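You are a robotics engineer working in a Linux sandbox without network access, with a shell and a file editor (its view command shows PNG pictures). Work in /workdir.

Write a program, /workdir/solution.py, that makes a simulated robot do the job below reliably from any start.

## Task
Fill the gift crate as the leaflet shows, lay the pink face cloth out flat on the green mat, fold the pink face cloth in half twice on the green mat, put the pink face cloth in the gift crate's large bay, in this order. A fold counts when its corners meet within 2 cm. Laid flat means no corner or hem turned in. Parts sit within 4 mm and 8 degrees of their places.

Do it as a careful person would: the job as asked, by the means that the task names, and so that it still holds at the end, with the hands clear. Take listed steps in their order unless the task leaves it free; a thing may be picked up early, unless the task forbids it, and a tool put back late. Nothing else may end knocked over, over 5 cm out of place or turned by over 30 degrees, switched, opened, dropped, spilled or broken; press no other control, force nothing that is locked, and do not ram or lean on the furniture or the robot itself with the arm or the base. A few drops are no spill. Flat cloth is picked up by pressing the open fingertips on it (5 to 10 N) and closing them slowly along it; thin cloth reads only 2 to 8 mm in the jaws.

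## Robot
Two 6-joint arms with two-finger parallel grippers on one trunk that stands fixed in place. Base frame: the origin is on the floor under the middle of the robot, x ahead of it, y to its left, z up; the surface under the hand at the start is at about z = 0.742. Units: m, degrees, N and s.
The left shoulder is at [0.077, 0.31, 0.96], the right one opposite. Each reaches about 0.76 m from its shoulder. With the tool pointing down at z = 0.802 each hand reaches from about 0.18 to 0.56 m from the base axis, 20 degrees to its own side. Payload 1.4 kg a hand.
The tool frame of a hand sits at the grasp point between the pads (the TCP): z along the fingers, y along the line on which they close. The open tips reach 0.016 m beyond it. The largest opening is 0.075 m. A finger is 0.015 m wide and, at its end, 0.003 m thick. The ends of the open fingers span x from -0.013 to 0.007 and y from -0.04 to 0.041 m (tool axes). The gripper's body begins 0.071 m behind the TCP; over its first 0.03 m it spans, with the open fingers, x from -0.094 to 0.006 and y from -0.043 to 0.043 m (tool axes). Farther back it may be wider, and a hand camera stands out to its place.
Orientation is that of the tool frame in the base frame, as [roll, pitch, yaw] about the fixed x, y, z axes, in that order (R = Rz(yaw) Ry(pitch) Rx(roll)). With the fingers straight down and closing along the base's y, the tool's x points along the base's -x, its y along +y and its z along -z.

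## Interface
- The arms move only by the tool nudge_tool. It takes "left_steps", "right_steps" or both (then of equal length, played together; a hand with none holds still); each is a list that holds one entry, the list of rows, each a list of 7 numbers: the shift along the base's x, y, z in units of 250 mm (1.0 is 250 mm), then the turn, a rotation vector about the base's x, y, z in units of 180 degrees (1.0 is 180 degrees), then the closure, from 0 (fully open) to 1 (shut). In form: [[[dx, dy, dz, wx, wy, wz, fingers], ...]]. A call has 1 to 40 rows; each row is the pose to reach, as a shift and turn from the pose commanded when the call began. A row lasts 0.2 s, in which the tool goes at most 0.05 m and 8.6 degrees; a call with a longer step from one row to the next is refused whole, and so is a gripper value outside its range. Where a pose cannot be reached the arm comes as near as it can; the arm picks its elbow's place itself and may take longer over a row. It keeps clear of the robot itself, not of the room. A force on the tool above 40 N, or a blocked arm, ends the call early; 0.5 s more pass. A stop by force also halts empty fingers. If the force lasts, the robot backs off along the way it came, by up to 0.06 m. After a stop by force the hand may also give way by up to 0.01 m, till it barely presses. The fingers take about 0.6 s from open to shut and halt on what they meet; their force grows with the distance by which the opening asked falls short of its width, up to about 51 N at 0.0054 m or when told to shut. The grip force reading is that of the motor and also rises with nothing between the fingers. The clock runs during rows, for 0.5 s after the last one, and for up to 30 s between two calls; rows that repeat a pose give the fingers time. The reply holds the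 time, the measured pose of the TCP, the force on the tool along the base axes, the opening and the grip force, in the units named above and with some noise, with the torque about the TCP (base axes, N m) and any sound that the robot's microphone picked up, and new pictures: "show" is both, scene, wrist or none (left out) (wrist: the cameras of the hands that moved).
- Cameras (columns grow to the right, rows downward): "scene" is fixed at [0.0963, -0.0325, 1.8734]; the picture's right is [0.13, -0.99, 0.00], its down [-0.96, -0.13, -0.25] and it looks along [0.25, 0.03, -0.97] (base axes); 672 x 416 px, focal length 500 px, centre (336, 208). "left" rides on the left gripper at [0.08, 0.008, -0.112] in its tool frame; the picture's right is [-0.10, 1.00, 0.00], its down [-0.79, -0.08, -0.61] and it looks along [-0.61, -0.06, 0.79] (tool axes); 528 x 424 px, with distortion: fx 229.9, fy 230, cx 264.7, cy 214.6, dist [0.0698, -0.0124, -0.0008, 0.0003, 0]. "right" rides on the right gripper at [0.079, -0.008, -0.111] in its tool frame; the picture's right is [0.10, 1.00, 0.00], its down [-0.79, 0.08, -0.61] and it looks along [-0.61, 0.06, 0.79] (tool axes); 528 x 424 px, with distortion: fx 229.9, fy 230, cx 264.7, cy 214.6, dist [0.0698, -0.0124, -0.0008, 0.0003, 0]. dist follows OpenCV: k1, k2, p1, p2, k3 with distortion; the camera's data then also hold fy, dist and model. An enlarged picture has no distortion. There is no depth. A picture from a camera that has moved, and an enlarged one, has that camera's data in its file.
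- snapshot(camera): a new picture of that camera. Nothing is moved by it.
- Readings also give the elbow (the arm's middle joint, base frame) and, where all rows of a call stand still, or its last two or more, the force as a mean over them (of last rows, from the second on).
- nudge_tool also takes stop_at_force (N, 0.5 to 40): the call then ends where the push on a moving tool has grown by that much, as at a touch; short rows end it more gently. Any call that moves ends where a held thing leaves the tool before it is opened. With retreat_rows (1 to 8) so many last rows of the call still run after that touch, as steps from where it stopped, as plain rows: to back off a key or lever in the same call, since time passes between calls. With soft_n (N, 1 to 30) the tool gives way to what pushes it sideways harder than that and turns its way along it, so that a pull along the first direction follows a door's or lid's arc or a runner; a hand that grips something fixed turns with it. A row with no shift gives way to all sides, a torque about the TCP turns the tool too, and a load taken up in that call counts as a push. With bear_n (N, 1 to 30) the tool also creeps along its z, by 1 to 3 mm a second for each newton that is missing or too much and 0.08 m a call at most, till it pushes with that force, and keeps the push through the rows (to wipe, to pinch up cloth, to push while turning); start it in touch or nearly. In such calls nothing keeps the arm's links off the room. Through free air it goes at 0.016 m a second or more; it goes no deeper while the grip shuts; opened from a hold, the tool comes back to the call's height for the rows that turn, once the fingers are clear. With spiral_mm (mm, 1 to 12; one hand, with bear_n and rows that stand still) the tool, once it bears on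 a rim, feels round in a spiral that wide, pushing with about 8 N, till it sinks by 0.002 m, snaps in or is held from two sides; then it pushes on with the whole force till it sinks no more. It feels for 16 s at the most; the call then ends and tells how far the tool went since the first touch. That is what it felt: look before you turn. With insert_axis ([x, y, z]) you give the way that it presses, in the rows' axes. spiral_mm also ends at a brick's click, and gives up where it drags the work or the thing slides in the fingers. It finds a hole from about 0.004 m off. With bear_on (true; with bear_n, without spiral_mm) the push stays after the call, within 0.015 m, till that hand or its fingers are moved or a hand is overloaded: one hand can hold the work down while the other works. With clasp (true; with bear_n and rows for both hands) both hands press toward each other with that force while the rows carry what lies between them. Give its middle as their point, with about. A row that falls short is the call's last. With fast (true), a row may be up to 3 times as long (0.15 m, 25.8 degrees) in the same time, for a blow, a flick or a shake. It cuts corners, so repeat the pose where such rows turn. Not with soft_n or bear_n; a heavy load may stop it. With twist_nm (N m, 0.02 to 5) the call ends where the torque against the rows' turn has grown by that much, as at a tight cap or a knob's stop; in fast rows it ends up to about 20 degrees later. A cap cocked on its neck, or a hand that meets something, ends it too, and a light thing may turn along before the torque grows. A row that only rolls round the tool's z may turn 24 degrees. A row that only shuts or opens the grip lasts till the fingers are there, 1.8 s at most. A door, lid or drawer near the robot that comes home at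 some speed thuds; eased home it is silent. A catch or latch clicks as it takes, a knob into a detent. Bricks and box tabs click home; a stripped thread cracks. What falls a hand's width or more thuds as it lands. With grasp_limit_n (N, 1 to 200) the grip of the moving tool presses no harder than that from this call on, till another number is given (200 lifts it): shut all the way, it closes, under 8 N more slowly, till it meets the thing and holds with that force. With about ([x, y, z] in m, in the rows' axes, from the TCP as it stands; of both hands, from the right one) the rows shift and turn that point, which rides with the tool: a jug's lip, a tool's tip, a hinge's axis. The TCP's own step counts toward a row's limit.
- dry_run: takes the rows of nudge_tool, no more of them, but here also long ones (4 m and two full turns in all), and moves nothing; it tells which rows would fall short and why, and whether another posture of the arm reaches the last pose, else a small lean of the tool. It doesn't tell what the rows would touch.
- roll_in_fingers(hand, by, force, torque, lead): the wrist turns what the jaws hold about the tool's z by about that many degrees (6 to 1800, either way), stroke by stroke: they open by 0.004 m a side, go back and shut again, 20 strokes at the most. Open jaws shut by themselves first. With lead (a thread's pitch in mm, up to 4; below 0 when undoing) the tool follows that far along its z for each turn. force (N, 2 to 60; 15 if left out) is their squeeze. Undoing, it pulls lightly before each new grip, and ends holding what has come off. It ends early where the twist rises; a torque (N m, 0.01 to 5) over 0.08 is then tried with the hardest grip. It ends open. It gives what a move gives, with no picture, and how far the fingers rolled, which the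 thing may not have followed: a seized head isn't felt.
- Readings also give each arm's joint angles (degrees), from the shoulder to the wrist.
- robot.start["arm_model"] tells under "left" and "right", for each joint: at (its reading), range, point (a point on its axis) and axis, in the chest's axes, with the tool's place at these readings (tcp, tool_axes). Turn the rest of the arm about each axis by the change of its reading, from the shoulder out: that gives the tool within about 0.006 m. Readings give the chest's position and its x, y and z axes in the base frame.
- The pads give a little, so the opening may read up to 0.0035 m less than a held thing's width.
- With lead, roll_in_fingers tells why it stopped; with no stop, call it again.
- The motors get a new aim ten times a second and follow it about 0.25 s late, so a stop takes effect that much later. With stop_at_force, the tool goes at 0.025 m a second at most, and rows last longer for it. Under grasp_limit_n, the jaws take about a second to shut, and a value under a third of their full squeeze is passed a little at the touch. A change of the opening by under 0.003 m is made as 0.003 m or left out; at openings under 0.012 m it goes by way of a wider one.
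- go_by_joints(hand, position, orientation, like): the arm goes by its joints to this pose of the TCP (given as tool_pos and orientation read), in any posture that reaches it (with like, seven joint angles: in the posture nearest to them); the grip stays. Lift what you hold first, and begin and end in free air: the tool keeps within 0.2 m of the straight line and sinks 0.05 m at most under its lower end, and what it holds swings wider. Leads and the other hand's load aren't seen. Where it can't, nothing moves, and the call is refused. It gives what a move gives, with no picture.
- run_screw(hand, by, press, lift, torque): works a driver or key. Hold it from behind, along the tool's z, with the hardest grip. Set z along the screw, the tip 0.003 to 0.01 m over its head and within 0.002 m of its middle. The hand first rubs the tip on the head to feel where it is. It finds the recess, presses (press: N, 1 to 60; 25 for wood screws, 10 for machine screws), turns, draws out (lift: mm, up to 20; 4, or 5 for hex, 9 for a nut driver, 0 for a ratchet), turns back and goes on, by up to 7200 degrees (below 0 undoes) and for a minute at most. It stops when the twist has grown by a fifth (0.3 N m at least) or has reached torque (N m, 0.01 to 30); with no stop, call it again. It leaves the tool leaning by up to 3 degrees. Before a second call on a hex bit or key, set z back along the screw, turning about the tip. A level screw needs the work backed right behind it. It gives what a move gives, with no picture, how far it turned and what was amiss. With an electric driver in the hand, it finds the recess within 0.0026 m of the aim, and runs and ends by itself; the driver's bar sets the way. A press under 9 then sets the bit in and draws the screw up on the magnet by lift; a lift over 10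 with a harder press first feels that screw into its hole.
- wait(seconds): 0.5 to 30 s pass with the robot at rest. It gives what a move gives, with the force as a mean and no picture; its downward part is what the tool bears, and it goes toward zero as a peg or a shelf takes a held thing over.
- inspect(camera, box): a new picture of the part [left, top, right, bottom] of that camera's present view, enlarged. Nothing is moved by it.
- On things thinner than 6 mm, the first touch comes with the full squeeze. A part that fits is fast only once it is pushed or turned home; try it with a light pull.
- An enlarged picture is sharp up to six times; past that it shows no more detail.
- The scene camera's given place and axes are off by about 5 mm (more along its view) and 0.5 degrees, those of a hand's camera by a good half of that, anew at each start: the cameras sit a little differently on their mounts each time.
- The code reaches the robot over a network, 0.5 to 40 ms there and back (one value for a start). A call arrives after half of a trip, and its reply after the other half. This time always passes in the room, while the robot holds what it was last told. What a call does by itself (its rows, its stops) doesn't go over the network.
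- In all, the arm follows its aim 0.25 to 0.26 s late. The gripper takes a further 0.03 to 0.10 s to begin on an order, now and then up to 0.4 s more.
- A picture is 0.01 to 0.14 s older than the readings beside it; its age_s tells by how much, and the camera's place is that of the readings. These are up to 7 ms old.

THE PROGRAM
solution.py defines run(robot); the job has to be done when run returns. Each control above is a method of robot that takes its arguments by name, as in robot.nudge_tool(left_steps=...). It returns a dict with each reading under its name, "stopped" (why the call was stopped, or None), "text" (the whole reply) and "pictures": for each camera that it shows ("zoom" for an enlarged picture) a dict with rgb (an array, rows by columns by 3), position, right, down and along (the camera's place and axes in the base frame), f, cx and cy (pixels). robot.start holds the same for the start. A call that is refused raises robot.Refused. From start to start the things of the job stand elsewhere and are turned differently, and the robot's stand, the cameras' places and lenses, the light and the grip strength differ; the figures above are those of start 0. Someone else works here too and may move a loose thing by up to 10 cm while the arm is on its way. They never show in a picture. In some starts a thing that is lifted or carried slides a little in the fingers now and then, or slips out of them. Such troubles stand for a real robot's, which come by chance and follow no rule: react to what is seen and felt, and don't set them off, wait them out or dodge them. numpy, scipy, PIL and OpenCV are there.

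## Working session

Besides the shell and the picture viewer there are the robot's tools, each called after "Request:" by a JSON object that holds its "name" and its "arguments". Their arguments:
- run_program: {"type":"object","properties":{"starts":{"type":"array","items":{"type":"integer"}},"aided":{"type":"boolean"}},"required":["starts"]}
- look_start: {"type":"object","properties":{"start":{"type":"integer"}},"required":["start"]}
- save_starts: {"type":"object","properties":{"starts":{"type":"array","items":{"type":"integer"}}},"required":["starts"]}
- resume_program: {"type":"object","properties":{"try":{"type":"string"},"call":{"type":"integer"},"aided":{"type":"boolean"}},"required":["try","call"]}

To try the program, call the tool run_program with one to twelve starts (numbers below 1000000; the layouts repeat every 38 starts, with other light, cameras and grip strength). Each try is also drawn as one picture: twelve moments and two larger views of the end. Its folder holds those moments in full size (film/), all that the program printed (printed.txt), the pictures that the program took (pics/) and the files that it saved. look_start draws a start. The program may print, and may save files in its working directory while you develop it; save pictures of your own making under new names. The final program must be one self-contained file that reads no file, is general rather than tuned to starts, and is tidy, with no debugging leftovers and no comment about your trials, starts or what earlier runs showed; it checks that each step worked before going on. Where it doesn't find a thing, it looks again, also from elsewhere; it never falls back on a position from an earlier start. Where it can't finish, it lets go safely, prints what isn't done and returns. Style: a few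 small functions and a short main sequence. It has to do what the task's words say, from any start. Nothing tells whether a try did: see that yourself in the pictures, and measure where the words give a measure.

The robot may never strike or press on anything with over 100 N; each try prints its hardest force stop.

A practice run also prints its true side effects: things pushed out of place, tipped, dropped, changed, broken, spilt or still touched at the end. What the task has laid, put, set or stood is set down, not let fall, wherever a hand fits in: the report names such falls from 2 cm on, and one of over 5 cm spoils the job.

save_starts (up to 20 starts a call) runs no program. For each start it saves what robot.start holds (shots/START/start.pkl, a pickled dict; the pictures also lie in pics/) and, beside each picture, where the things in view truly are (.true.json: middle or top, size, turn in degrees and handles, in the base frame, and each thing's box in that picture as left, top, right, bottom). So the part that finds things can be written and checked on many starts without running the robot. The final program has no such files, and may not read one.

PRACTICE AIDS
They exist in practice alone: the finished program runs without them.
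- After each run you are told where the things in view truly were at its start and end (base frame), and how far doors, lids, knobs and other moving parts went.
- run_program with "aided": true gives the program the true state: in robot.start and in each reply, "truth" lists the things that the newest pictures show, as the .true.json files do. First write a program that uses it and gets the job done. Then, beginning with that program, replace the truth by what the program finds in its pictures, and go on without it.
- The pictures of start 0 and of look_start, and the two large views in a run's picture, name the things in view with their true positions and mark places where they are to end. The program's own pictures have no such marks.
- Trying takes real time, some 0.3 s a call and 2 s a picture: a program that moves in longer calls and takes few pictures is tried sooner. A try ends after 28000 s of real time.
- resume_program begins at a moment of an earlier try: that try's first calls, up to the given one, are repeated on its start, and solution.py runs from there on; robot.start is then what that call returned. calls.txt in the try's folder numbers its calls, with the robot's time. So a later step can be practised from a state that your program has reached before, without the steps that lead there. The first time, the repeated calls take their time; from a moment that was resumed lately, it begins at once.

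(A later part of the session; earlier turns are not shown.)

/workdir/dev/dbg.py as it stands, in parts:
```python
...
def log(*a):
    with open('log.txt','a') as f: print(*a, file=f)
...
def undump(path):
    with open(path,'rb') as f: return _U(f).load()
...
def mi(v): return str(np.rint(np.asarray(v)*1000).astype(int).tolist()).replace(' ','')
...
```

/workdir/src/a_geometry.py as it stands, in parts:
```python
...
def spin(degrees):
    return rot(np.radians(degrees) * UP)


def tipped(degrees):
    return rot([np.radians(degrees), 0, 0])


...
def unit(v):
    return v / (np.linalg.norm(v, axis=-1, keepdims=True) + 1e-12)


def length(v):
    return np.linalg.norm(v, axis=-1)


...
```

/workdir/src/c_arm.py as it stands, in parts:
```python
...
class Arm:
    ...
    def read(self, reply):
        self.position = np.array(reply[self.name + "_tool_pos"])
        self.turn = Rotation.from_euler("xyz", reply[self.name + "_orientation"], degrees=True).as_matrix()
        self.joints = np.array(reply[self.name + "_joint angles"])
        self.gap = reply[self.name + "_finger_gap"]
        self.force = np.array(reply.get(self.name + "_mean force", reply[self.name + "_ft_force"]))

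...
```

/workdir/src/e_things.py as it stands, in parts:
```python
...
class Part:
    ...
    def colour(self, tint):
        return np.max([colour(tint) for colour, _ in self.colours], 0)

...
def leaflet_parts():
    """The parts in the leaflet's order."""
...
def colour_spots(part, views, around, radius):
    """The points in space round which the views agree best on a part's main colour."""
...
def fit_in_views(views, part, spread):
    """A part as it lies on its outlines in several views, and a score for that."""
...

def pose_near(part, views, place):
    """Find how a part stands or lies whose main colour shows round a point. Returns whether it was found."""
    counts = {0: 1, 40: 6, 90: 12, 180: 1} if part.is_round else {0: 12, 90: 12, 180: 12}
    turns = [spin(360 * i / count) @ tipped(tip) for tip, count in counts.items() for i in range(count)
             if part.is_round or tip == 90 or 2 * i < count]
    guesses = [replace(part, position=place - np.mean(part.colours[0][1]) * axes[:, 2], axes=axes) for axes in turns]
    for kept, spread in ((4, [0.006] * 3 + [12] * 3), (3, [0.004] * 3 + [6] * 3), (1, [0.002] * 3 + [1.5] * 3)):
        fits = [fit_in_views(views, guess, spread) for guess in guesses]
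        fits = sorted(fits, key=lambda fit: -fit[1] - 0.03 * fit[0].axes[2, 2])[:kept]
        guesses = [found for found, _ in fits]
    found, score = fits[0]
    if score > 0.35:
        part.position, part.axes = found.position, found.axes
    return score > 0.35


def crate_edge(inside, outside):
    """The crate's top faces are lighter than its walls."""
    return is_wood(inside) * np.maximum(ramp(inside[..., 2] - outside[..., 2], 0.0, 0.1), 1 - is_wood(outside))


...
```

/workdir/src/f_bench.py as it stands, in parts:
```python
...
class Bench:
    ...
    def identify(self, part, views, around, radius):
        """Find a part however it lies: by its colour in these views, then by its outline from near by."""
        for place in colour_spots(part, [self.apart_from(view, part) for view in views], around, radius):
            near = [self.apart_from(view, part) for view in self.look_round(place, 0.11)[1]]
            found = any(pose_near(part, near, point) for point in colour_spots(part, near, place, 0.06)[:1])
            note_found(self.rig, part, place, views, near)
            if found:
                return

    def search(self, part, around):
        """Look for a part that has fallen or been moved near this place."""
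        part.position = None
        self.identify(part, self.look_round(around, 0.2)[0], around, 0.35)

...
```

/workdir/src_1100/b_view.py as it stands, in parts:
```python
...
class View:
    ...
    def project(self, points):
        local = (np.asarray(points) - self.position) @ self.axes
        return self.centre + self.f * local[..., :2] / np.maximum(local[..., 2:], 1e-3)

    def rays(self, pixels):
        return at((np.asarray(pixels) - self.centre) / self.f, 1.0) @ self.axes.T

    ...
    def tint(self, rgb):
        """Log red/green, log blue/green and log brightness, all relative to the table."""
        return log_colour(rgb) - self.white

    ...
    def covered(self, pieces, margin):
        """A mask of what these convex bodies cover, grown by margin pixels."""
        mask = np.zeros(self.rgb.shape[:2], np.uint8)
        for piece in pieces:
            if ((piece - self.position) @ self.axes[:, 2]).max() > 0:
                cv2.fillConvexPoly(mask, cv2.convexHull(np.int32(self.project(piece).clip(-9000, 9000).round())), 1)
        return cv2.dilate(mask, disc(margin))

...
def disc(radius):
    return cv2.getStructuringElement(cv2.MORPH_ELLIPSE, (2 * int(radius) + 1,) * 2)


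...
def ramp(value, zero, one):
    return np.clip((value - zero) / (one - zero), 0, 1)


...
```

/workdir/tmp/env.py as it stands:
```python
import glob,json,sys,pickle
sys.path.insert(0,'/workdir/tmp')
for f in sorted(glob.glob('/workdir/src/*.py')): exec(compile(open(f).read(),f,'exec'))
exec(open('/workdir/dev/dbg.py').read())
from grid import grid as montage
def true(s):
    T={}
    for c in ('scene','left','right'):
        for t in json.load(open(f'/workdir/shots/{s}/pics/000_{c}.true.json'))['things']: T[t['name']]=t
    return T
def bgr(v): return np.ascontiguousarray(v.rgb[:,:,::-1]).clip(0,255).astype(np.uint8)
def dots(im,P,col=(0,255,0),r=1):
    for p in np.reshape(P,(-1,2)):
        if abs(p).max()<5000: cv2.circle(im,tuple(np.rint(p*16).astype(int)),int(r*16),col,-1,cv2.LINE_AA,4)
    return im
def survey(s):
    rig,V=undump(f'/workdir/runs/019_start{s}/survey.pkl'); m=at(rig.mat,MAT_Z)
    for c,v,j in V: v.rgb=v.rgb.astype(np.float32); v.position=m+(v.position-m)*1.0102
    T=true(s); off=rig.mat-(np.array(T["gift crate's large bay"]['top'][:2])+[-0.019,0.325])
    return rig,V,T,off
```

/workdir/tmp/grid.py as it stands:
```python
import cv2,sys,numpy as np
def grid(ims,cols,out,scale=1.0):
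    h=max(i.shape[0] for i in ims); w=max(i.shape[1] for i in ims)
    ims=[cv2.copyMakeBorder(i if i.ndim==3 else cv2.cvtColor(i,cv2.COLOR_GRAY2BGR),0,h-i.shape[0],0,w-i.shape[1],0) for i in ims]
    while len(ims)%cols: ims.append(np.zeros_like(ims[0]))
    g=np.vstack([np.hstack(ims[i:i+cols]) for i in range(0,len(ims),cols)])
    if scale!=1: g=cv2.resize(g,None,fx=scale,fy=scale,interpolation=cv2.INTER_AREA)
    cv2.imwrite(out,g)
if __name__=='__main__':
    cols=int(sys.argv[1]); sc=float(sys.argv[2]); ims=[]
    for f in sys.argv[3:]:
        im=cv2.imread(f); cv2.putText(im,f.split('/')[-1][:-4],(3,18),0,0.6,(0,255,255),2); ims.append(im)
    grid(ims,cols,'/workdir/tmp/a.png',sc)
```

View /workdir/tmp/a.png

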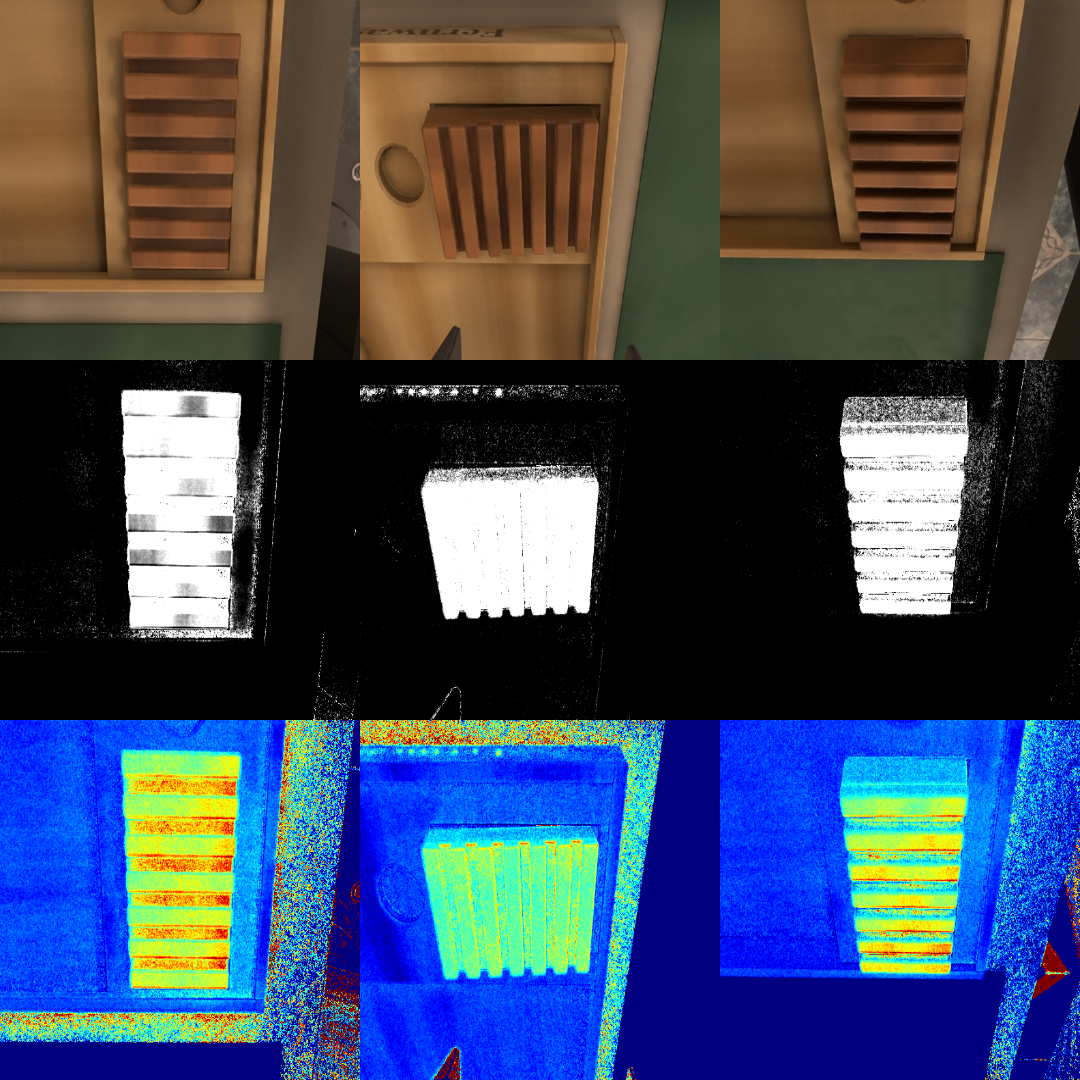

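```bash
cd /workdir && cat > tmp/v2.py <<'E'
exec(open('/workdir/tmp/env.py').read())
rows=[]
for f in sys.argv[1:]:
    part,place,views,near,t,off=undump(f); ims=[]
    for v in near:
        v.rgb=v.rgb.astype(np.float32); c=v.tint(cv2.GaussianBlur(v.rgb,(0,0),1.5)); b=part.colours[0][0](c)
        im=bgr(v); dots(im,v.project(place),(0,0,255),5); dots(im,v.project(np.array(t['centre'])+np.r_[off,0]),(0,255,0),5)
        ims+=[cv2.resize(x,(250,250),interpolation=cv2.INTER_AREA) for x in (im,cv2.cvtColor(np.uint8(b*255*(1-0.5*v.hidden)),cv2.COLOR_GRAY2BGR))]
    ims+=[np.zeros((250,250,3),np.uint8)]*(6-len(ims)); rows.append(np.hstack(ims))
cv2.imwrite('/workdir/tmp/a.png',np.vstack(rows))
E
grep -H "FOUND salt jar spot \S* |" runs/040_start*/log.txt | cut -c1-100; python3 tmp/v2.py runs/040_start25/f046.pkl $(grep -l "349   510 FOUND" runs/040_start*/log.txt | sed 's/log.txt/f349.pkl/') runs/040_start33/f352.pkl runs/040_start33/f486.pkl
```

```text
runs/040_start17/log.txt:349   510 FOUND salt jar spot [604,166,745] | true [620,159,773] tilt 0
runs/040_start17/log.txt:365   536 FOUND salt jar spot [244,-98,745] | true [620,159,773] tilt 0
runs/040_start17/log.txt:381   560 FOUND salt jar spot [212,14,815] | true [620,159,773] tilt 0
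runs/040_start25/log.txt: 46    72 FOUND salt jar spot [612,270,745] | true [626,273,773] tilt 0
runs/040_start33/log.txt:352   518 FOUND salt jar spot [251,-110,787] | true [250,-91,775] tilt 0
runs/040_start33/log.txt:486   732 FOUND salt jar spot [290,-41,780] | true [285,-25,773] tilt 0
```

View /workdir/tmp/a.png

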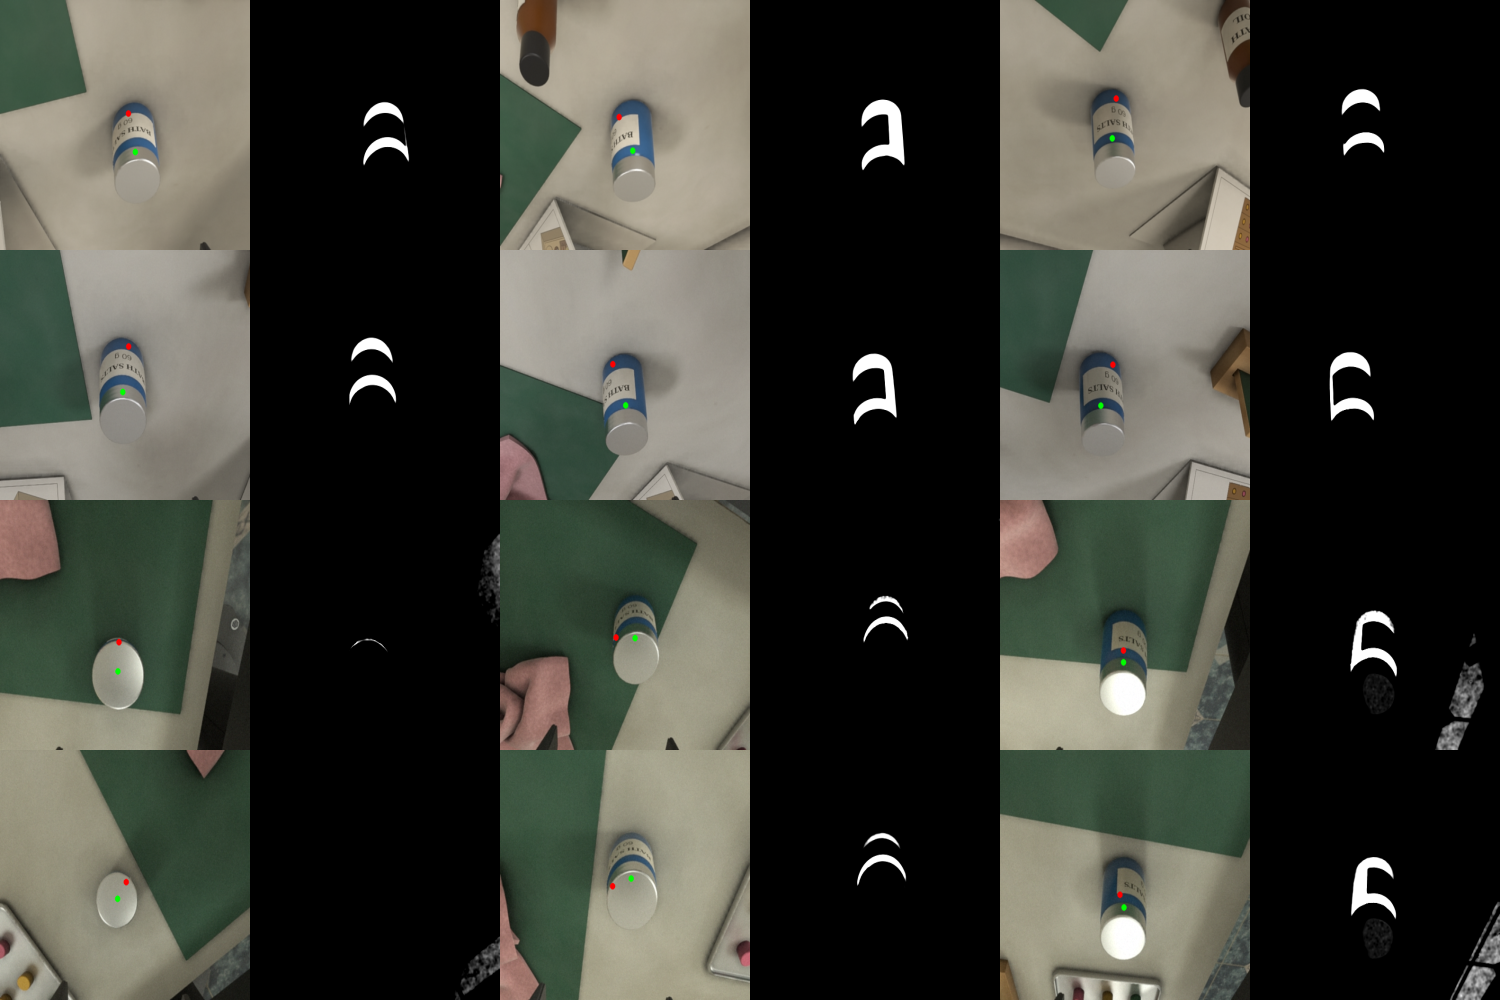

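```bash
cd /workdir && python3 - <<'E'
p='src/e_things.py'; s=open(p).read()
a=s.index('def pose_near('); b=s.index('def crate_edge(')
s=s[:a]+'''def colour_patch(view, part, place):
    """The pixels round a place that have a part's main colour."""
    scale = view.f / length(place - view.position)
    mask = np.uint8(part.colours[0][0](view.tint(cv2.GaussianBlur(view.rgb, (0, 0), 0.0007 * scale))) > 0.5 + view.hidden)
    _, labels, _, centres = cv2.connectedComponentsWithStats(cv2.morphologyEx(mask, cv2.MORPH_OPEN, disc(0.001 * scale)))
    return np.argwhere((labels > 0) & (length(centres - view.project(place)) < 0.055 * scale)[labels])[:, ::-1]


def patches_middle(views, patches, place):
    """Where the lines of sight through the middles of these patches meet, near a place."""
    weights, pull = 1e-6 * np.eye(3), np.zeros(3)
    for view, patch in zip(views, patches):
        if len(patch) > 20:
            hull = cv2.moments(cv2.convexHull(np.float32(patch)))
            ray = unit(view.rays(np.array([hull["m10"], hull["m01"]]) / hull["m00"]))
            weight = (np.eye(3) - np.outer(ray, ray)) * hull["m00"] * (length(place - view.position) / view.f) ** 2
            weights, pull = weights + weight, pull + weight @ (view.position - place)
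    return place + np.linalg.solve(weights, pull)


def pose_near(part, views, place):
    """Find how a part stands or lies whose main colour shows round a point. Returns whether it was found."""
    def rated(guess, spread):
        found, score = fit_in_views(views, guess, spread)
        inside = [view.covered(found.pieces, 3)[patch[:, 1], patch[:, 0]].mean() for view, patch in zip(views, patches) if len(patch)]
        return found, score * ramp(np.mean(inside), 0.5, 0.9)

    for _ in range(2):
        patches = [colour_patch(view, part, place) for view in views]
        place = patches_middle(views, patches, place)
    if sum(len(patch) > 20 for patch in patches) < max(len(views) / 2, 1):
        return False
    counts = {0: 1, 40: 6, 90: 12, 180: 1} if part.is_round else {0: 12, 90: 12, 180: 12}
    turns = [spin(360 * i / count) @ tipped(tip) for tip, count in counts.items() for i in range(count)
             if part.is_round or tip == 90 or 2 * i < count]
    guesses = [replace(part, position=place - np.mean(part.colours[0][1]) * axes[:, 2], axes=axes) for axes in turns]
    for kept, spread in ((4, [0.006] * 3 + [12] * 3), (3, [0.004] * 3 + [6] * 3), (1, [0.002] * 3 + [1.5] * 3)):
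        fits = sorted((rated(guess, spread) for guess in guesses), key=lambda fit: -fit[1] - 0.03 * fit[0].axes[2, 2])[:kept]
        guesses = [found for found, _ in fits]
    found, part.score = fits[0]
    if part.score > 0.35:
        part.position, part.axes = found.position, found.axes
    return part.score > 0.35


'''+s[b:]
open(p,'w').write(s)
p='src/f_bench.py'; s=open(p).read()
s=s.replace("found = any(pose_near(part, near, point) for point in colour_spots(part, near, place, 0.06)[:1])","found = pose_near(part, near, place)")
open(p,'w').write(s)
E
cat > tmp/t10.py <<'E'
import os; os.environ['OMP_NUM_THREADS']='1'; os.environ['OPENBLAS_NUM_THREADS']='1'
exec(open('/workdir/tmp/env.py').read())
import time
from multiprocessing import Pool
cv2.setNumThreads(1)
def one(f):
    old,place,views,near,t,off=undump(f); part=[p for p in leaflet_parts() if p.name==old.name][0]; t0=time.time()
    for v in near: v.rgb=v.rgb.astype(np.float32)
    T=np.array(t['centre'])+np.r_[off,0]; ok=pose_near(part,near,place)
    def d(p): return 'none' if p.position is None else f'{mi(p.middle-T)} {np.degrees(np.arccos(min(p.axes[2,2],1))):.0f}'
    return f"{f[9:]:22s} {part.name[:9]:9s} spot {length(place-T)*1000:3.0f} tilt {t['tilt']:3d} old {d(old):18s} new {d(part):18s} {getattr(part,'score',0):.2f} {time.time()-t0:.0f}s"
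with Pool(2) as P:
    for l in P.imap(one,[f for g in sys.argv[1:] for f in sorted(glob.glob(g)) if 'filled' not in f]): print(l,flush=True)
E
time python3 tmp/t10.py 'runs/040_start*/f*.pkl'
```

```text
start1/f046.pkl        salt jar  spot  33 tilt   0 old [2,0,0] 0          new [2,0,0] 0          0.74 7s
start1/f106.pkl        soap dish spot  43 tilt  24 old [-1,2,2] 24        new [-1,1,2] 24        0.88 10s
start1/f195.pkl        soap dish spot  27 tilt   6 old [-17,-10,40] 94    new [0,0,1] 5          0.78 10s
start1/f249.pkl        soap dish spot  32 tilt   6 old none               new [0,0,1] 5          0.82 9s
start1/f264.pkl        soap dish spot 342 tilt   6 old [351,32,-2] 57     new [358,31,-4] 144    0.46 8s
start1/f298.pkl        soap dish spot 532 tilt   6 old [458,-361,-31] 42  new none               0.35 8s
start10/f046.pkl       salt jar  spot  34 tilt   0 old [1,-3,-1] 1        new [1,-3,-1] 1        0.77 6s
start10/f102.pkl       soap dish spot  41 tilt  15 old [1,-1,1] 16        new [0,0,0] 16         0.74 8s
start10/f188.pkl       round soa spot  23 tilt   0 old [2,0,-2] 1         new [1,0,-2] 1         0.87 7s
start10/f230.pkl       round soa spot  12 tilt   0 old [1,-1,-1] 2        new [1,-1,-1] 2        0.97 6s
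start10/f275.pkl       round soa spot  35 tilt  14 old [1,1,1] 14         new [1,1,1] 14         0.94 7s
start12/f100.pkl       soap dish spot  71 tilt   0 old [-4,2,1] 0         new [-4,2,1] 0         0.91 9s
start12/f190.pkl       round soa spot  12 tilt   3 old [6,-4,0] 4         new [6,-4,1] 4         0.96 6s
start12/f270.pkl       bath oil  spot   8 tilt   0 old [8,-4,-2] 0        new [8,-4,0] 0         0.81 5s
start12/f315.pkl       bath oil  spot  11 tilt  90 old [2,3,1] 90         new [3,3,1] 89         0.74 6s
start13/f091.pkl       soap dish spot  30 tilt   0 old [3,4,1] 0          new [2,3,0] 1          0.90 9s
start13/f192.pkl       round soa spot  25 tilt  94 old [-2,1,2] 87        new [-2,1,2] 87        0.93 6s
start13/f364.pkl       salt jar  spot  25 tilt  86 old [0,0,1] 86         new [0,0,1] 86         0.80 7s
start17/f077.pkl       soap dish spot  37 tilt   0 old [-1,0,0] 0         new [-1,0,0] 0         0.90 9s
start17/f166.pkl       round soa spot  14 tilt   0 old [-1,0,0] 1         new [-1,0,0] 1         0.96 7s
start17/f239.pkl       bath oil  spot 373 tilt   0 old none               new [215,332,-18] 87   0.40 6s
start17/f254.pkl       bath oil  spot   9 tilt   0 old [-1,0,2] 1         new [-1,0,0] 1         0.81 6s
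start17/f349.pkl       salt jar  spot  33 tilt   0 old none               new [0,0,0] 0          0.63 6s
start17/f365.pkl       salt jar  spot 456 tilt   0 old none               new none               0.00 0s
start17/f381.pkl       salt jar  spot 435 tilt   0 old none               new none               0.17 7s
start21/f093.pkl       soap dish spot  34 tilt   0 old [-1,2,2] 1         new [-1,2,2] 1         0.94 9s
start21/f270.pkl       salt jar  spot  26 tilt  90 old [2,1,2] 91         new [2,1,2] 91         0.73 7s
start25/f046.pkl       salt jar  spot  31 tilt   0 old none               new [-1,0,3] 1         0.60 7s
start25/f135.pkl       round soa spot  20 tilt   0 old [0,0,2] 2          new [0,0,2] 2          0.98 7s
start28/f077.pkl       soap dish spot  38 tilt   0 old [0,-3,1] 0         new [0,-3,1] 0         0.91 10s
start28/f118.pkl       soap dish spot  63 tilt   0 old [6,0,3] 1          new [7,-1,1] 1         0.84 10s
start28/f213.pkl       round soa spot  76 tilt   0 old [-1,-3,0] 0        new [-1,-3,0] 0        0.98 7s
start28/f282.pkl       bath oil  spot  34 tilt  90 old [-5,6,0] 89        new [-3,5,-2] 88       0.69 7s
start28/f448.pkl       salt jar  spot  26 tilt  90 old [5,-4,2] 91        new [5,-4,2] 91        0.76 8s
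start28/f490.pkl       salt jar  spot  19 tilt  90 old [4,-4,2] 91        new [4,-4,2] 91        0.78 8s
start3/f072.pkl        soap dish spot  82 tilt   0 old [0,-1,3] 0         new [0,-1,3] 0         0.91 11s
start3/f113.pkl        soap dish spot  29 tilt   0 old [0,0,1] 0          new [0,0,1] 0          0.92 10s
start3/f191.pkl        round soa spot  24 tilt   0 old [0,-1,0] 1         new [0,-1,0] 1         0.88 7s
start3/f231.pkl        round soa spot   7 tilt   0 old [1,0,0] 1          new [1,0,0] 1          0.86 7s
start3/f320.pkl        bath oil  spot  37 tilt  90 old [0,0,-1] 91        new [0,0,-1] 90        0.69 7s
start3/f424.pkl        salt jar  spot  25 tilt  90 old [-1,0,1] 91        new [-1,0,1] 91        0.72 8s
start32/f076.pkl       soap dish spot  45 tilt   0 old [2,-13,2] 1        new [1,0,2] 1          0.95 11s
start32/f166.pkl       round soa spot  13 tilt 180 old [0,0,1] 1          new [0,0,1] 1          0.98 8s
start32/f259.pkl       bath oil  spot   6 tilt  90 old [0,0,2] 91         new [0,0,2] 91         0.84 8s
start32/f346.pkl       salt jar  spot  26 tilt  90 old [1,-1,2] 91        new [1,-1,2] 91        0.80 9s
start33/f079.pkl       soap dish spot  19 tilt   7 old [0,-1,2] 7         new [0,-1,1] 7         0.90 11s
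start33/f161.pkl       round soa spot  20 tilt   0 old [-1,0,1] 2         new [-1,0,1] 2         0.98 7s
start33/f234.pkl       bath oil  spot  10 tilt  90 old [0,-1,-2] 90       new [-1,0,2] 89        0.64 7s
start33/f352.pkl       salt jar  spot  23 tilt   0 old none               new [0,0,1] 1          0.80 7s
start33/f420.pkl       salt jar  spot  26 tilt  90 old [0,1,2] 91         new [0,1,2] 91         0.83 8s
start33/f486.pkl       salt jar  spot  18 tilt   0 old none               new [1,0,0] 1          0.71 7s
start35/f089.pkl       soap dish spot  32 tilt   0 old [0,-1,1] 1         new [0,-1,1] 1         0.84 11s
start35/f165.pkl       round soa spot  20 tilt  19 old [0,1,0] 18         new [0,1,0] 18         0.87 8s
start35/f273.pkl       bath oil  spot  24 tilt  90 old [-1,0,4] 92        new [0,0,2] 92         0.70 7s
start35/f378.pkl       salt jar  spot  28 tilt   0 old [0,0,1] 0          new [0,0,0] 0          0.70 8s
real	3m34.208s
user	6m58.535s
sys	0m1.992s
```

```bash
cd /workdir && python3 - <<'E'
import glob,re
n=0
for f in sorted(glob.glob('runs/0[34]*_start*/log.txt')):
    for l in open(f):
        m=re.search(r'left\? ([\d.]+) ([\d.]+)',l)
        if m:
            n+=1
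            if float(m[2])>float(m[1])+0.12: print(f[5:-8],l.strip()[:130])
print(n)
E
grep -c "aim" runs/040_start*/log.txt | tr '\n' ' '; for s in 3 10 12 13; do grep -E " aim" runs/040_start$s/log.txt | head -9 | awk '{printf "%s%s%s ", $4,$5,$6}'; echo; done
```

```text
040_start1 154   235   left? 0.42 0.94 [0.3, -0.5, -0.3] [-3.2 -0.2 -0.2] err [-1.4, 1.4, 1.6] tilt 4
040_start1 157   238   left? 0.38 0.87 [0.3, -0.8, 0.2] [-4.6 -0.  -0.3] err [-1.2, 1.0, -0.1] tilt 5
040_start1 160   240   left? 0.40 0.86 [0.3, -0.8, 0.2] [-4.7 -0.3 -0.3] err [-1.1, 0.9, 0.1] tilt 6
040_start1 164   244   left? 0.65 0.85 [-0.4, -3.9, 4.5] [-4.4 -0.5 -0.4] err [0.0, 4.7, -3.4] tilt 6
040_start12 349   527   left? 0.86 1.03 [-0.5, -0.1, -0.0] [-0.  -0.3 -0. ] err [-8.1, 1.7, 1.5] tilt 1
040_start12 352   529   left? 0.85 1.03 [-1.6, -0.4, -0.1] [-0.2  0.8 -0. ] err [-7.6, 1.8, 1.1] tilt 0
040_start12 363   539   left? 0.94 1.08 [-0.7, -0.1, -0.2] [-0.2  0.4 -0. ] err [-7.8, 1.0, 1.3] tilt 0
040_start12 410   601   left? 0.74 0.98 [-0.3, -0.6, -0.6] [-0.6  0.3  0. ] err [-9.3, 0.8, 1.8] tilt 0
040_start12 413   603   left? 0.59 0.84 [0.2, -1.4, -0.3] [-1.5 -0.5 -0. ] err [-9.9, 0.8, 2.0] tilt 0
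040_start12 433   620   left? 0.77 0.94 [-0.2, -2.0, -0.2] [-1.7 -0.1 -0. ] err [-8.9, 1.8, 2.7] tilt 1
040_start12 441   627   left? 0.80 0.93 [-0.3, -1.2, -1.0] [-0.5  0.4  0. ] err [-9.5, 0.6, 2.3] tilt 1
040_start12 456   638   left? 0.79 0.93 [-1.5, -0.7, 0.4] [-0.8  0.9  0. ] err [-10.1, 0.4, 2.5] tilt 1
040_start12 459   641   left? 0.79 0.93 [-0.8, -1.5, -0.2] [-1.3  0.5 -0. ] err [-9.8, 0.7, 2.9] tilt 1
040_start12 462   643   left? 0.80 0.94 [-0.7, -1.7, -0.2] [-1.4  0.5  0. ] err [-9.8, 0.4, 3.0] tilt 1
040_start13 109   157   left? 0.21 0.94 [-0.5, 0.1, -3.7] [ 0.1  0.6 -0.6] err [-5.4, 5.1, 4.7] tilt 1
040_start13 283   413   left? 0.82 1.09 [-1.2, -0.5, -0.5] [-0.2  1.4 -0.1] err [-8.4, 2.5, 1.9] tilt 0
040_start13 426   608   left? 0.67 0.80 [-0.9, 1.3, 2.5] [-0.1  0.6  0.1] err [-11.3, 0.7, 0.2] tilt 0
040_start17 289   444   left? 0.59 1.01 [0.1, 0.3, -0.4] [-0.2 -0.1  0. ] err [0.7, -1.0, 0.1] tilt 0
040_start17 310   459   left? 0.92 1.07 [0.3, -0.8, -0.4] [-0.5 -0.4 -0. ] err [1.7, 0.4, -1.4] tilt 0
040_start17 434   656   left? 0.77 0.94 [-0.5, -1.5, -1.0] [-0.7  0.5 -0.1] err [1.4, -1.2, 1.0] tilt 0
040_start17 445   666   left? 0.69 0.84 [0.8, -1.8, -2.4] [-0.8 -0.1 -0.1] err [1.2, -1.4, 1.0] tilt 1
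040_start21 126   170   left? 0.76 0.91 [-0.3, 0.1, 0.5] [-0.9  0.1 -0.1] err [-6.7, 3.2, -0.1] tilt 0
040_start21 209   292   left? 0.89 1.02 [-0.6, 0.9, 0.4] [0.4 0.4 0. ] err [-8.7, 3.3, -0.5] tilt 0
040_start21 215   297   left? 0.80 1.03 [-0.8, 0.5, 0.3] [ 0.3  0.5 -0. ] err [-7.4, 3.5, 0.2] tilt 0
040_start21 300   426   left? 0.79 0.96 [-0.1, 1.2, 0.2] [ 1.  -0.7 -0. ] err [-9.2, 2.9, 0.9] tilt 1
040_start21 320   442   left? 0.78 0.93 [-0.2, 1.3, 0.4] [ 1.1 -0.5 -0. ] err [-8.2, 4.0, 0.9] tilt 1
040_start21 326   446   left? 0.76 0.93 [-0.1, 1.3, 0.5] [ 1.2 -0.5 -0.1] err [-8.7, 4.0, 0.3] tilt 1
040_start28 346   526   left? 0.75 1.00 [-2.6, -1.0, -0.3] [-0.8  2.7 -0.1] err [7.3, -3.1, -1.4] tilt 0
040_start28 354   533   left? 0.90 1.05 [-3.2, -1.0, -0.3] [-0.8  2.6 -0. ] err [7.3, -3.1, -0.9] tilt 0
040_start3 458   684   left? 0.61 0.92 [0.4, 0.5, -1.0] [ 0.6 -0.6 -0. ] err [-1.4, -1.9, 2.9] tilt 0
040_start32 190   287   left? 0.71 0.86 [-0.7, 0.4, 0.1] [ 0.6  1.  -0. ] err [-0.3, -0.7, -1.2] tilt 179
040_start32 296   450   left? 0.90 1.11 [0.2, 0.3, -0.2] [ 0.  -0.3  0. ] err [-1.1, -2.0, -1.7] tilt 0
040_start32 377   584   left? 0.28 0.92 [-0.5, -1.0, -4.3] [-0.9  0.4 -0.1] err [-1.3, -2.0, 4.2] tilt 1
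040_start32 397   600   left? 0.70 0.85 [0.5, -1.4, -1.9] [-0.7  0.   0.1] err [-0.8, -1.2, 1.0] tilt 1
040_start32 420   619   left? 0.85 0.98 [0.1, -0.1, -1.0] [0.4 0.3 0. ] err [-1.5, -1.3, -0.1] tilt 1
040_start33 289   435   left? 0.75 1.02 [-0.2, -0.2, -0.7] [-0.   0.8 -0. ] err [-0.3, -0.7, 3.5] tilt 1
040_start33 292   438   left? 0.85 1.03 [-0.3, 0.2, -0.3] [ 0. -0. -0.] err [0.3, -0.5, 3.0] tilt 1
040_start35 117   182   left? 0.71 0.88 [-0.1, 0.3, 0.9] [-0.9  0.9 -0.5] err [-3.0, 0.3, 1.7] tilt 0
040_start35 412   604   left? 0.78 0.91 [-0.1, 1.8, 0.1] [ 1.6  0.1 -0.1] err [-5.3, -0.6, 2.2] tilt 0
293
runs/040_start1/log.txt:9 runs/040_start10/log.txt:21 runs/040_start12/log.txt:34 runs/040_start13/log.txt:24 runs/040_start17/log.txt:23 runs/040_start21/log.txt:29 runs/040_start25/log.txt:8 runs/040_start28/log.txt:23 runs/040_start3/log.txt:19 runs/040_start32/log.txt:24 runs/040_start33/log.txt:17 runs/040_start35/log.txt:20 [-2.2,0.1,-24.0] [-1.0,-0.8,-16.3] [-0.0,-1.5,-11.6] [-0.5,-0.4,-11.6] [0.2,-1.2,-1.3] [0.1,-1.3,-1.3] [0.4,-0.6,-18.7] [-0.7,0.3,-7.1] [-0.0,-0.2,-1.9] 
[0.3,-1.6,-32.3] [0.6,-1.2,-15.4] [-1.1,-1.3,-11.7] [0.0,0.3,-11.7] [0.8,0.1,-4.8] [0.7,0.3,-4.8] [-1.0,0.7,-21.9] [0.4,0.2,-5.3] [2.7,-0.6,-0.5] 
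[0.1,-1.4,-27.7] [-0.4,-1.0,-14.7] [-0.7,-0.3,-11.9] [0.5,-0.2,-11.5] [0.9,-0.5,-1.6] [0.8,-0.5,-1.6] [0.2,-0.5,-20.4] [-0.1,-0.3,-5.8] [1.0,-0.6,-1.3] 
[2.8,-5.9,-30.0] [3.6,-0.5,-26.2] [-1.0,-1.0,-14.6] [0.2,-0.6,-12.4] [1.1,0.5,-1.5] [1.1,-0.1,-1.5] [0.6,0.9,-20.7] [0.2,1.0,-5.9] [2.2,1.0,-1.5] 
```

```bash
cd /workdir && tail -32 runs/040_start25/log.txt | grep -v "\^\^" | cut -c1-170; tail -5 runs/040_start25/calls.txt | cut -c1-200; grep -n "MAT_SIZE =\|MAT_SIZE,\? .*=" src/*.py | head -3; cat src/c_arm.py
```

```text
During handling of the above exception, another exception occurred:

Traceback (most recent call last):
  File "solution.py", line 2175, in run
    try: main(robot)
  File "solution.py", line 2229, in run
    try: bench.survey(bench.parts); make_room_at_crate(bench); fill_crate(bench)
  File "solution.py", line 1652, in fill_crate
    relayed = move_part(bench, moved, *how) and moved is part
  File "solution.py", line 1639, in move_part
    bench.search(part, part.position)
  File "solution.py", line 1194, in search
    self.identify(part, self.look_round(around, 0.2)[0], around, 0.35)
  File "solution.py", line 1186, in identify
    found = any(pose_near(part, near, point) for point in colour_spots(part, near, place, 0.06)[:1])
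  File "solution.py", line 1022, in colour_spots
    shares = np.array([coloured(views, points, [(part.colours[0][0], (0,))], z) for z in heights]) ** 3
  File "solution.py", line 967, in coloured
    return (sum(seen * colour(tints) for colour, tints, seen in sights)
            ~~~~~~~~~~~~~~~~~~~~~~~~~~~~~~~~~~~~~~~~~~~~~~~~~~~~~~~~~~~
ZeroDivisionError: float division by zero

195 294.8 s wait
196 294.8 s inspect
197 295.9 s wait
198 296.0 s inspect
199 301.8 s nudge_tool
src/a_geometry.py:12:MAT_SIZE = np.array([0.38, 0.41])

# ---------------------------------------------------------------- arms

JOINTS = [0, 1, 3, 4, 5, 6]  # the third reading belongs to no joint
UPPER_ARM, FOREARM, WRIST, HAND, HAND_OFFSET, ELBOW_STRAIGHT = 0.2638, 0.2522, 0.0743, 0.165, 0.0441, 13.6
CAMERA = np.array([0.08, 0.0, -0.112])
FINGER_EDGE = np.array([[0.0056, 0.0080, -0.012], [0.0056, 0.0055, 0.002], [0.0056, 0.0030, 0.016],
                        [0.0056, 0.0006, 0.016], [-0.0018, -0.0002, 0.016], [-0.022, 0.0007, 0.0]])
FINGER_BASE = np.array([[0.0056, 0.024, -0.05], [0.0056, 0.027, -0.065], [0.0056, 0.0, -0.065], [-0.08, 0.0, -0.05]])
PALM = np.array(list(itertools.product((-0.094, 0.006), (-0.048, 0.048), (-0.06, -0.15))))


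def both_fingers(points, gap):
    one = points + [0, gap / 2, 0]
    return one, one * [1, -1, 1]


def hand_points(position, turn, opening=OPEN):
    """Points on a hand at this pose, and how far the hand reaches round each."""
    corners = np.r_[FINGER_EDGE[[4, 2, 0]], FINGER_BASE[[1, 3]], FINGER_EDGE[5:]]
    finger = np.r_[corners, polyline(corners, 3)[:, 0]]
    points = np.r_[np.linspace(CAMERA, [0.115, 0, -0.16], 3), np.linspace([-0.044, 0, -0.11], [-0.044, 0, -0.24], 3),
                   np.concatenate(both_fingers(finger, opening)), [[0.042, 0, -0.07]],
                   PALM[::2], polyline(PALM[[0, 4, 6, 2]], 4)[:, 0]]
    return position + points @ turn.T, np.r_[[0.022] * 3, [0.04] * 3, np.zeros(len(points) - 6)]


class Arm:
    """Kinematics and the latest readings of one arm."""

    def __init__(self, name, start):
        model, chest = start["arm_model"][name], np.array(start["chest position"])
        self.name, self.side = name, 1 if name == "left" else -1
        self.zero, self.limits = np.array(model["at"]), np.array(model["range"])
        self.points, self.axes = np.array(model["point"]) + chest, np.array(model["axis"], float)
        self.home = np.array(model["tcp"]) + chest, np.array(model["tool_axes"]).T
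        self.base = at(self.points[0], self.points[1, 2])
        self.opening, self.failures = OPEN, []
        self.finger_fits = [(np.zeros(3), np.eye(3) / 0.003 ** 2)]
        self.read(start)
        camera = start["pictures"][name]
        self.mount = (self.turn.T @ (camera["position"] - self.position),
                      self.turn.T @ np.stack([camera["right"], camera["down"], camera["along"]], 1))

    def read(self, reply):
        self.position = np.array(reply[self.name + "_tool_pos"])
        self.turn = Rotation.from_euler("xyz", reply[self.name + "_orientation"], degrees=True).as_matrix()
        self.joints = np.array(reply[self.name + "_joint angles"])
        self.gap = reply[self.name + "_finger_gap"]
        self.force = np.array(reply.get(self.name + "_mean force", reply[self.name + "_ft_force"]))

    @property
    def finger_offset(self):
        """Where the fingers are seen by the hand's camera, against where they should be (tool axes)."""
        return np.linalg.solve(sum(w for _, w in self.finger_fits), sum(w @ x for x, w in self.finger_fits))

    def forward(self, joints):
        """The tool's position and axes, and a point and the axis of each joint."""
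        turn, shift, lines = np.eye(3), np.zeros(3), []
        for i in JOINTS:
            lines.append((turn @ self.points[i] + shift, turn @ self.axes[i]))
            step = rot(self.axes[i] * np.radians(joints[i] - self.zero[i]))
            turn, shift = turn @ step, shift + turn @ (self.points[i] - step @ self.points[i])
        return turn @ self.home[0] + shift, turn @ self.home[1], lines

    def inverse(self, position, turn):
        """Joint angles for a pose; beyond reach the elbow's angle falls below straight."""
        along = turn[:, 2]
        wrist = position - HAND * along - HAND_OFFSET * turn[:, 0] - self.base
        out = unit(at(wrist, 0.0))
        pitch = np.arctan2(along @ out, along[2]) % (2 * np.pi)
        r, h = wrist @ out - 0.02 - WRIST * np.sin(pitch), wrist[2] - WRIST * np.cos(pitch)
        cosine = np.clip((r * r + h * h - UPPER_ARM ** 2 - FOREARM ** 2) / (2 * UPPER_ARM * FOREARM), -1, None)
        bend = np.arccos(min(cosine, 1))
        shoulder = np.degrees(np.arctan2(r, h) - np.arctan2(FOREARM * np.sin(bend), UPPER_ARM + FOREARM * np.cos(bend)))
        elbow = np.degrees(bend) + ELBOW_STRAIGHT - 60 * max(cosine - 1, 0)
        yaw_axis = np.cos(pitch) * out - np.sin(pitch) * UP
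        roll = np.degrees(np.arctan2(np.cross(yaw_axis, turn[:, 0]) @ along, yaw_axis @ turn[:, 0]))
        swing = np.degrees(np.arcsin(np.clip(along @ np.cross(UP, out), -1, 1)))
        return np.array([-self.side * bearing(out), shoulder, 0, elbow, np.degrees(pitch) - shoulder - elbow,
                         90 + self.side * swing, -self.side * roll])

    def slack(self, position, turn):
        """Degrees left to the nearest joint limit or to a stretched elbow; below zero the pose is out of reach."""
        joints = self.inverse(position, turn)
        room = np.minimum(joints - self.limits[:, 0], self.limits[:, 1] - joints)[JOINTS]
        return min(room.min(), (joints[3] - ELBOW_STRAIGHT - 6) / 2)

    def within_reach(self, position, turn):
        """This pose, or where it is too far, the same place of the fingertips with the tool leaning outward."""
        tips, axis = position + TIP * turn[:, 2], np.cross(unit(at(position - self.base, 0.0)), UP)
        for tilt in np.radians(np.arange(0, 40, 0.5)):
            leaning = rot(tilt * axis) @ turn
            joints = self.inverse(tips - TIP * leaning[:, 2], leaning)
            if joints[3] > ELBOW_STRAIGHT + 7 and joints[4] < self.limits[4, 1] - 1.5:
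                return tips - TIP * leaning[:, 2], leaning
        return position, turn

    def outward(self, xy):
        return bearing(np.asarray(xy)[:2] - self.base[:2])

    def distance(self, xy):
        return length(np.asarray(xy)[:2] - self.base[:2])


def twist_columns(lines, pivot):
    return np.array([np.r_[np.cross(axis, pivot - point), axis] for point, axis in lines]).T


@dataclass
class Stance:
    """How the unknown errors move one camera in one posture. Twists are a shift of the pivot and a turn."""
    camera: str
    joints: np.ndarray
    shared: np.ndarray
    own: np.ndarray
    play: np.ndarray

    @staticmethod
    def of(camera, pivot, arm=None, joints=np.zeros(7)):
        slide = np.eye(6)[:, :2] * 0.012
        shared = np.c_[slide, twist_columns([([0.4, 0, MAT_Z], UP)], pivot) * 0.02]
        if arm is None:
            return Stance(camera, joints, shared, np.diag([0.006] * 3 + [0.009] * 3), np.diag([1e-4] * 6))
        _, turn, lines = arm.forward(joints)
        jacobian = twist_columns(lines, pivot)
        mount = np.kron(np.diag([0.007, 0.03]), turn)
        return Stance(camera, joints, shared, np.c_[mount, jacobian * 0.025, np.eye(6)[:, :3] * 0.003],
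                      jacobian * np.radians([0.35, 0.35, 0.45, 0.6, 0.7, 0.9]))

    def covariance(self, other):
        common = self.shared @ other.shared.T
        if self.camera != other.camera:
            return common
        apart = length(self.joints - other.joints)
        alike = 1.5 * np.exp(-0.5 * (apart / 60) ** 2) + 0.25 * np.exp(-apart / 6)
        return common + self.own @ other.own.T + alike * self.play @ other.play.T


class Calibration:
    """Learns from pictures of known things how far the cameras are from where they are read (a Gaussian process)."""

    def __init__(self):
        self.records, self.gram, self.weights = [], np.zeros((0, 0)), np.zeros(0)

    def cross(self, stance):
        blocks = [stance.covariance(old) @ root.T for old, root, _ in self.records]
        return np.concatenate(blocks, 1) if blocks else np.zeros((6, 0))

    def twist(self, stance):
        return self.cross(stance) @ self.weights

    def doubt(self, stance):
        cross = self.cross(stance)
        known = cross @ np.linalg.solve(self.gram, cross.T)
        return stance.covariance(stance) - known + 0.06 * stance.play @ stance.play.T + 1e-8 * np.eye(6)

    def learn(self, stance, correction, information):
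        """Take in a fit that corrected twist(stance), made with doubt(stance) as its prior."""
        values, vectors = np.linalg.eigh(information)
        root = (vectors * np.sqrt(np.maximum(values, 1.0))).T
        measured = root @ self.twist(stance) + root @ correction + np.linalg.solve(
            root.T, np.linalg.solve(self.doubt(stance), correction))
        cross = root @ self.cross(stance)
        own = root @ (stance.covariance(stance) + 0.03 * stance.play @ stance.play.T) @ root.T + np.eye(6)
        self.gram = np.block([[self.gram, cross.T], [cross, own]])
        self.records.append((stance, root, measured))
        self.weights = np.linalg.solve(self.gram, np.concatenate([m for _, _, m in self.records]))
```

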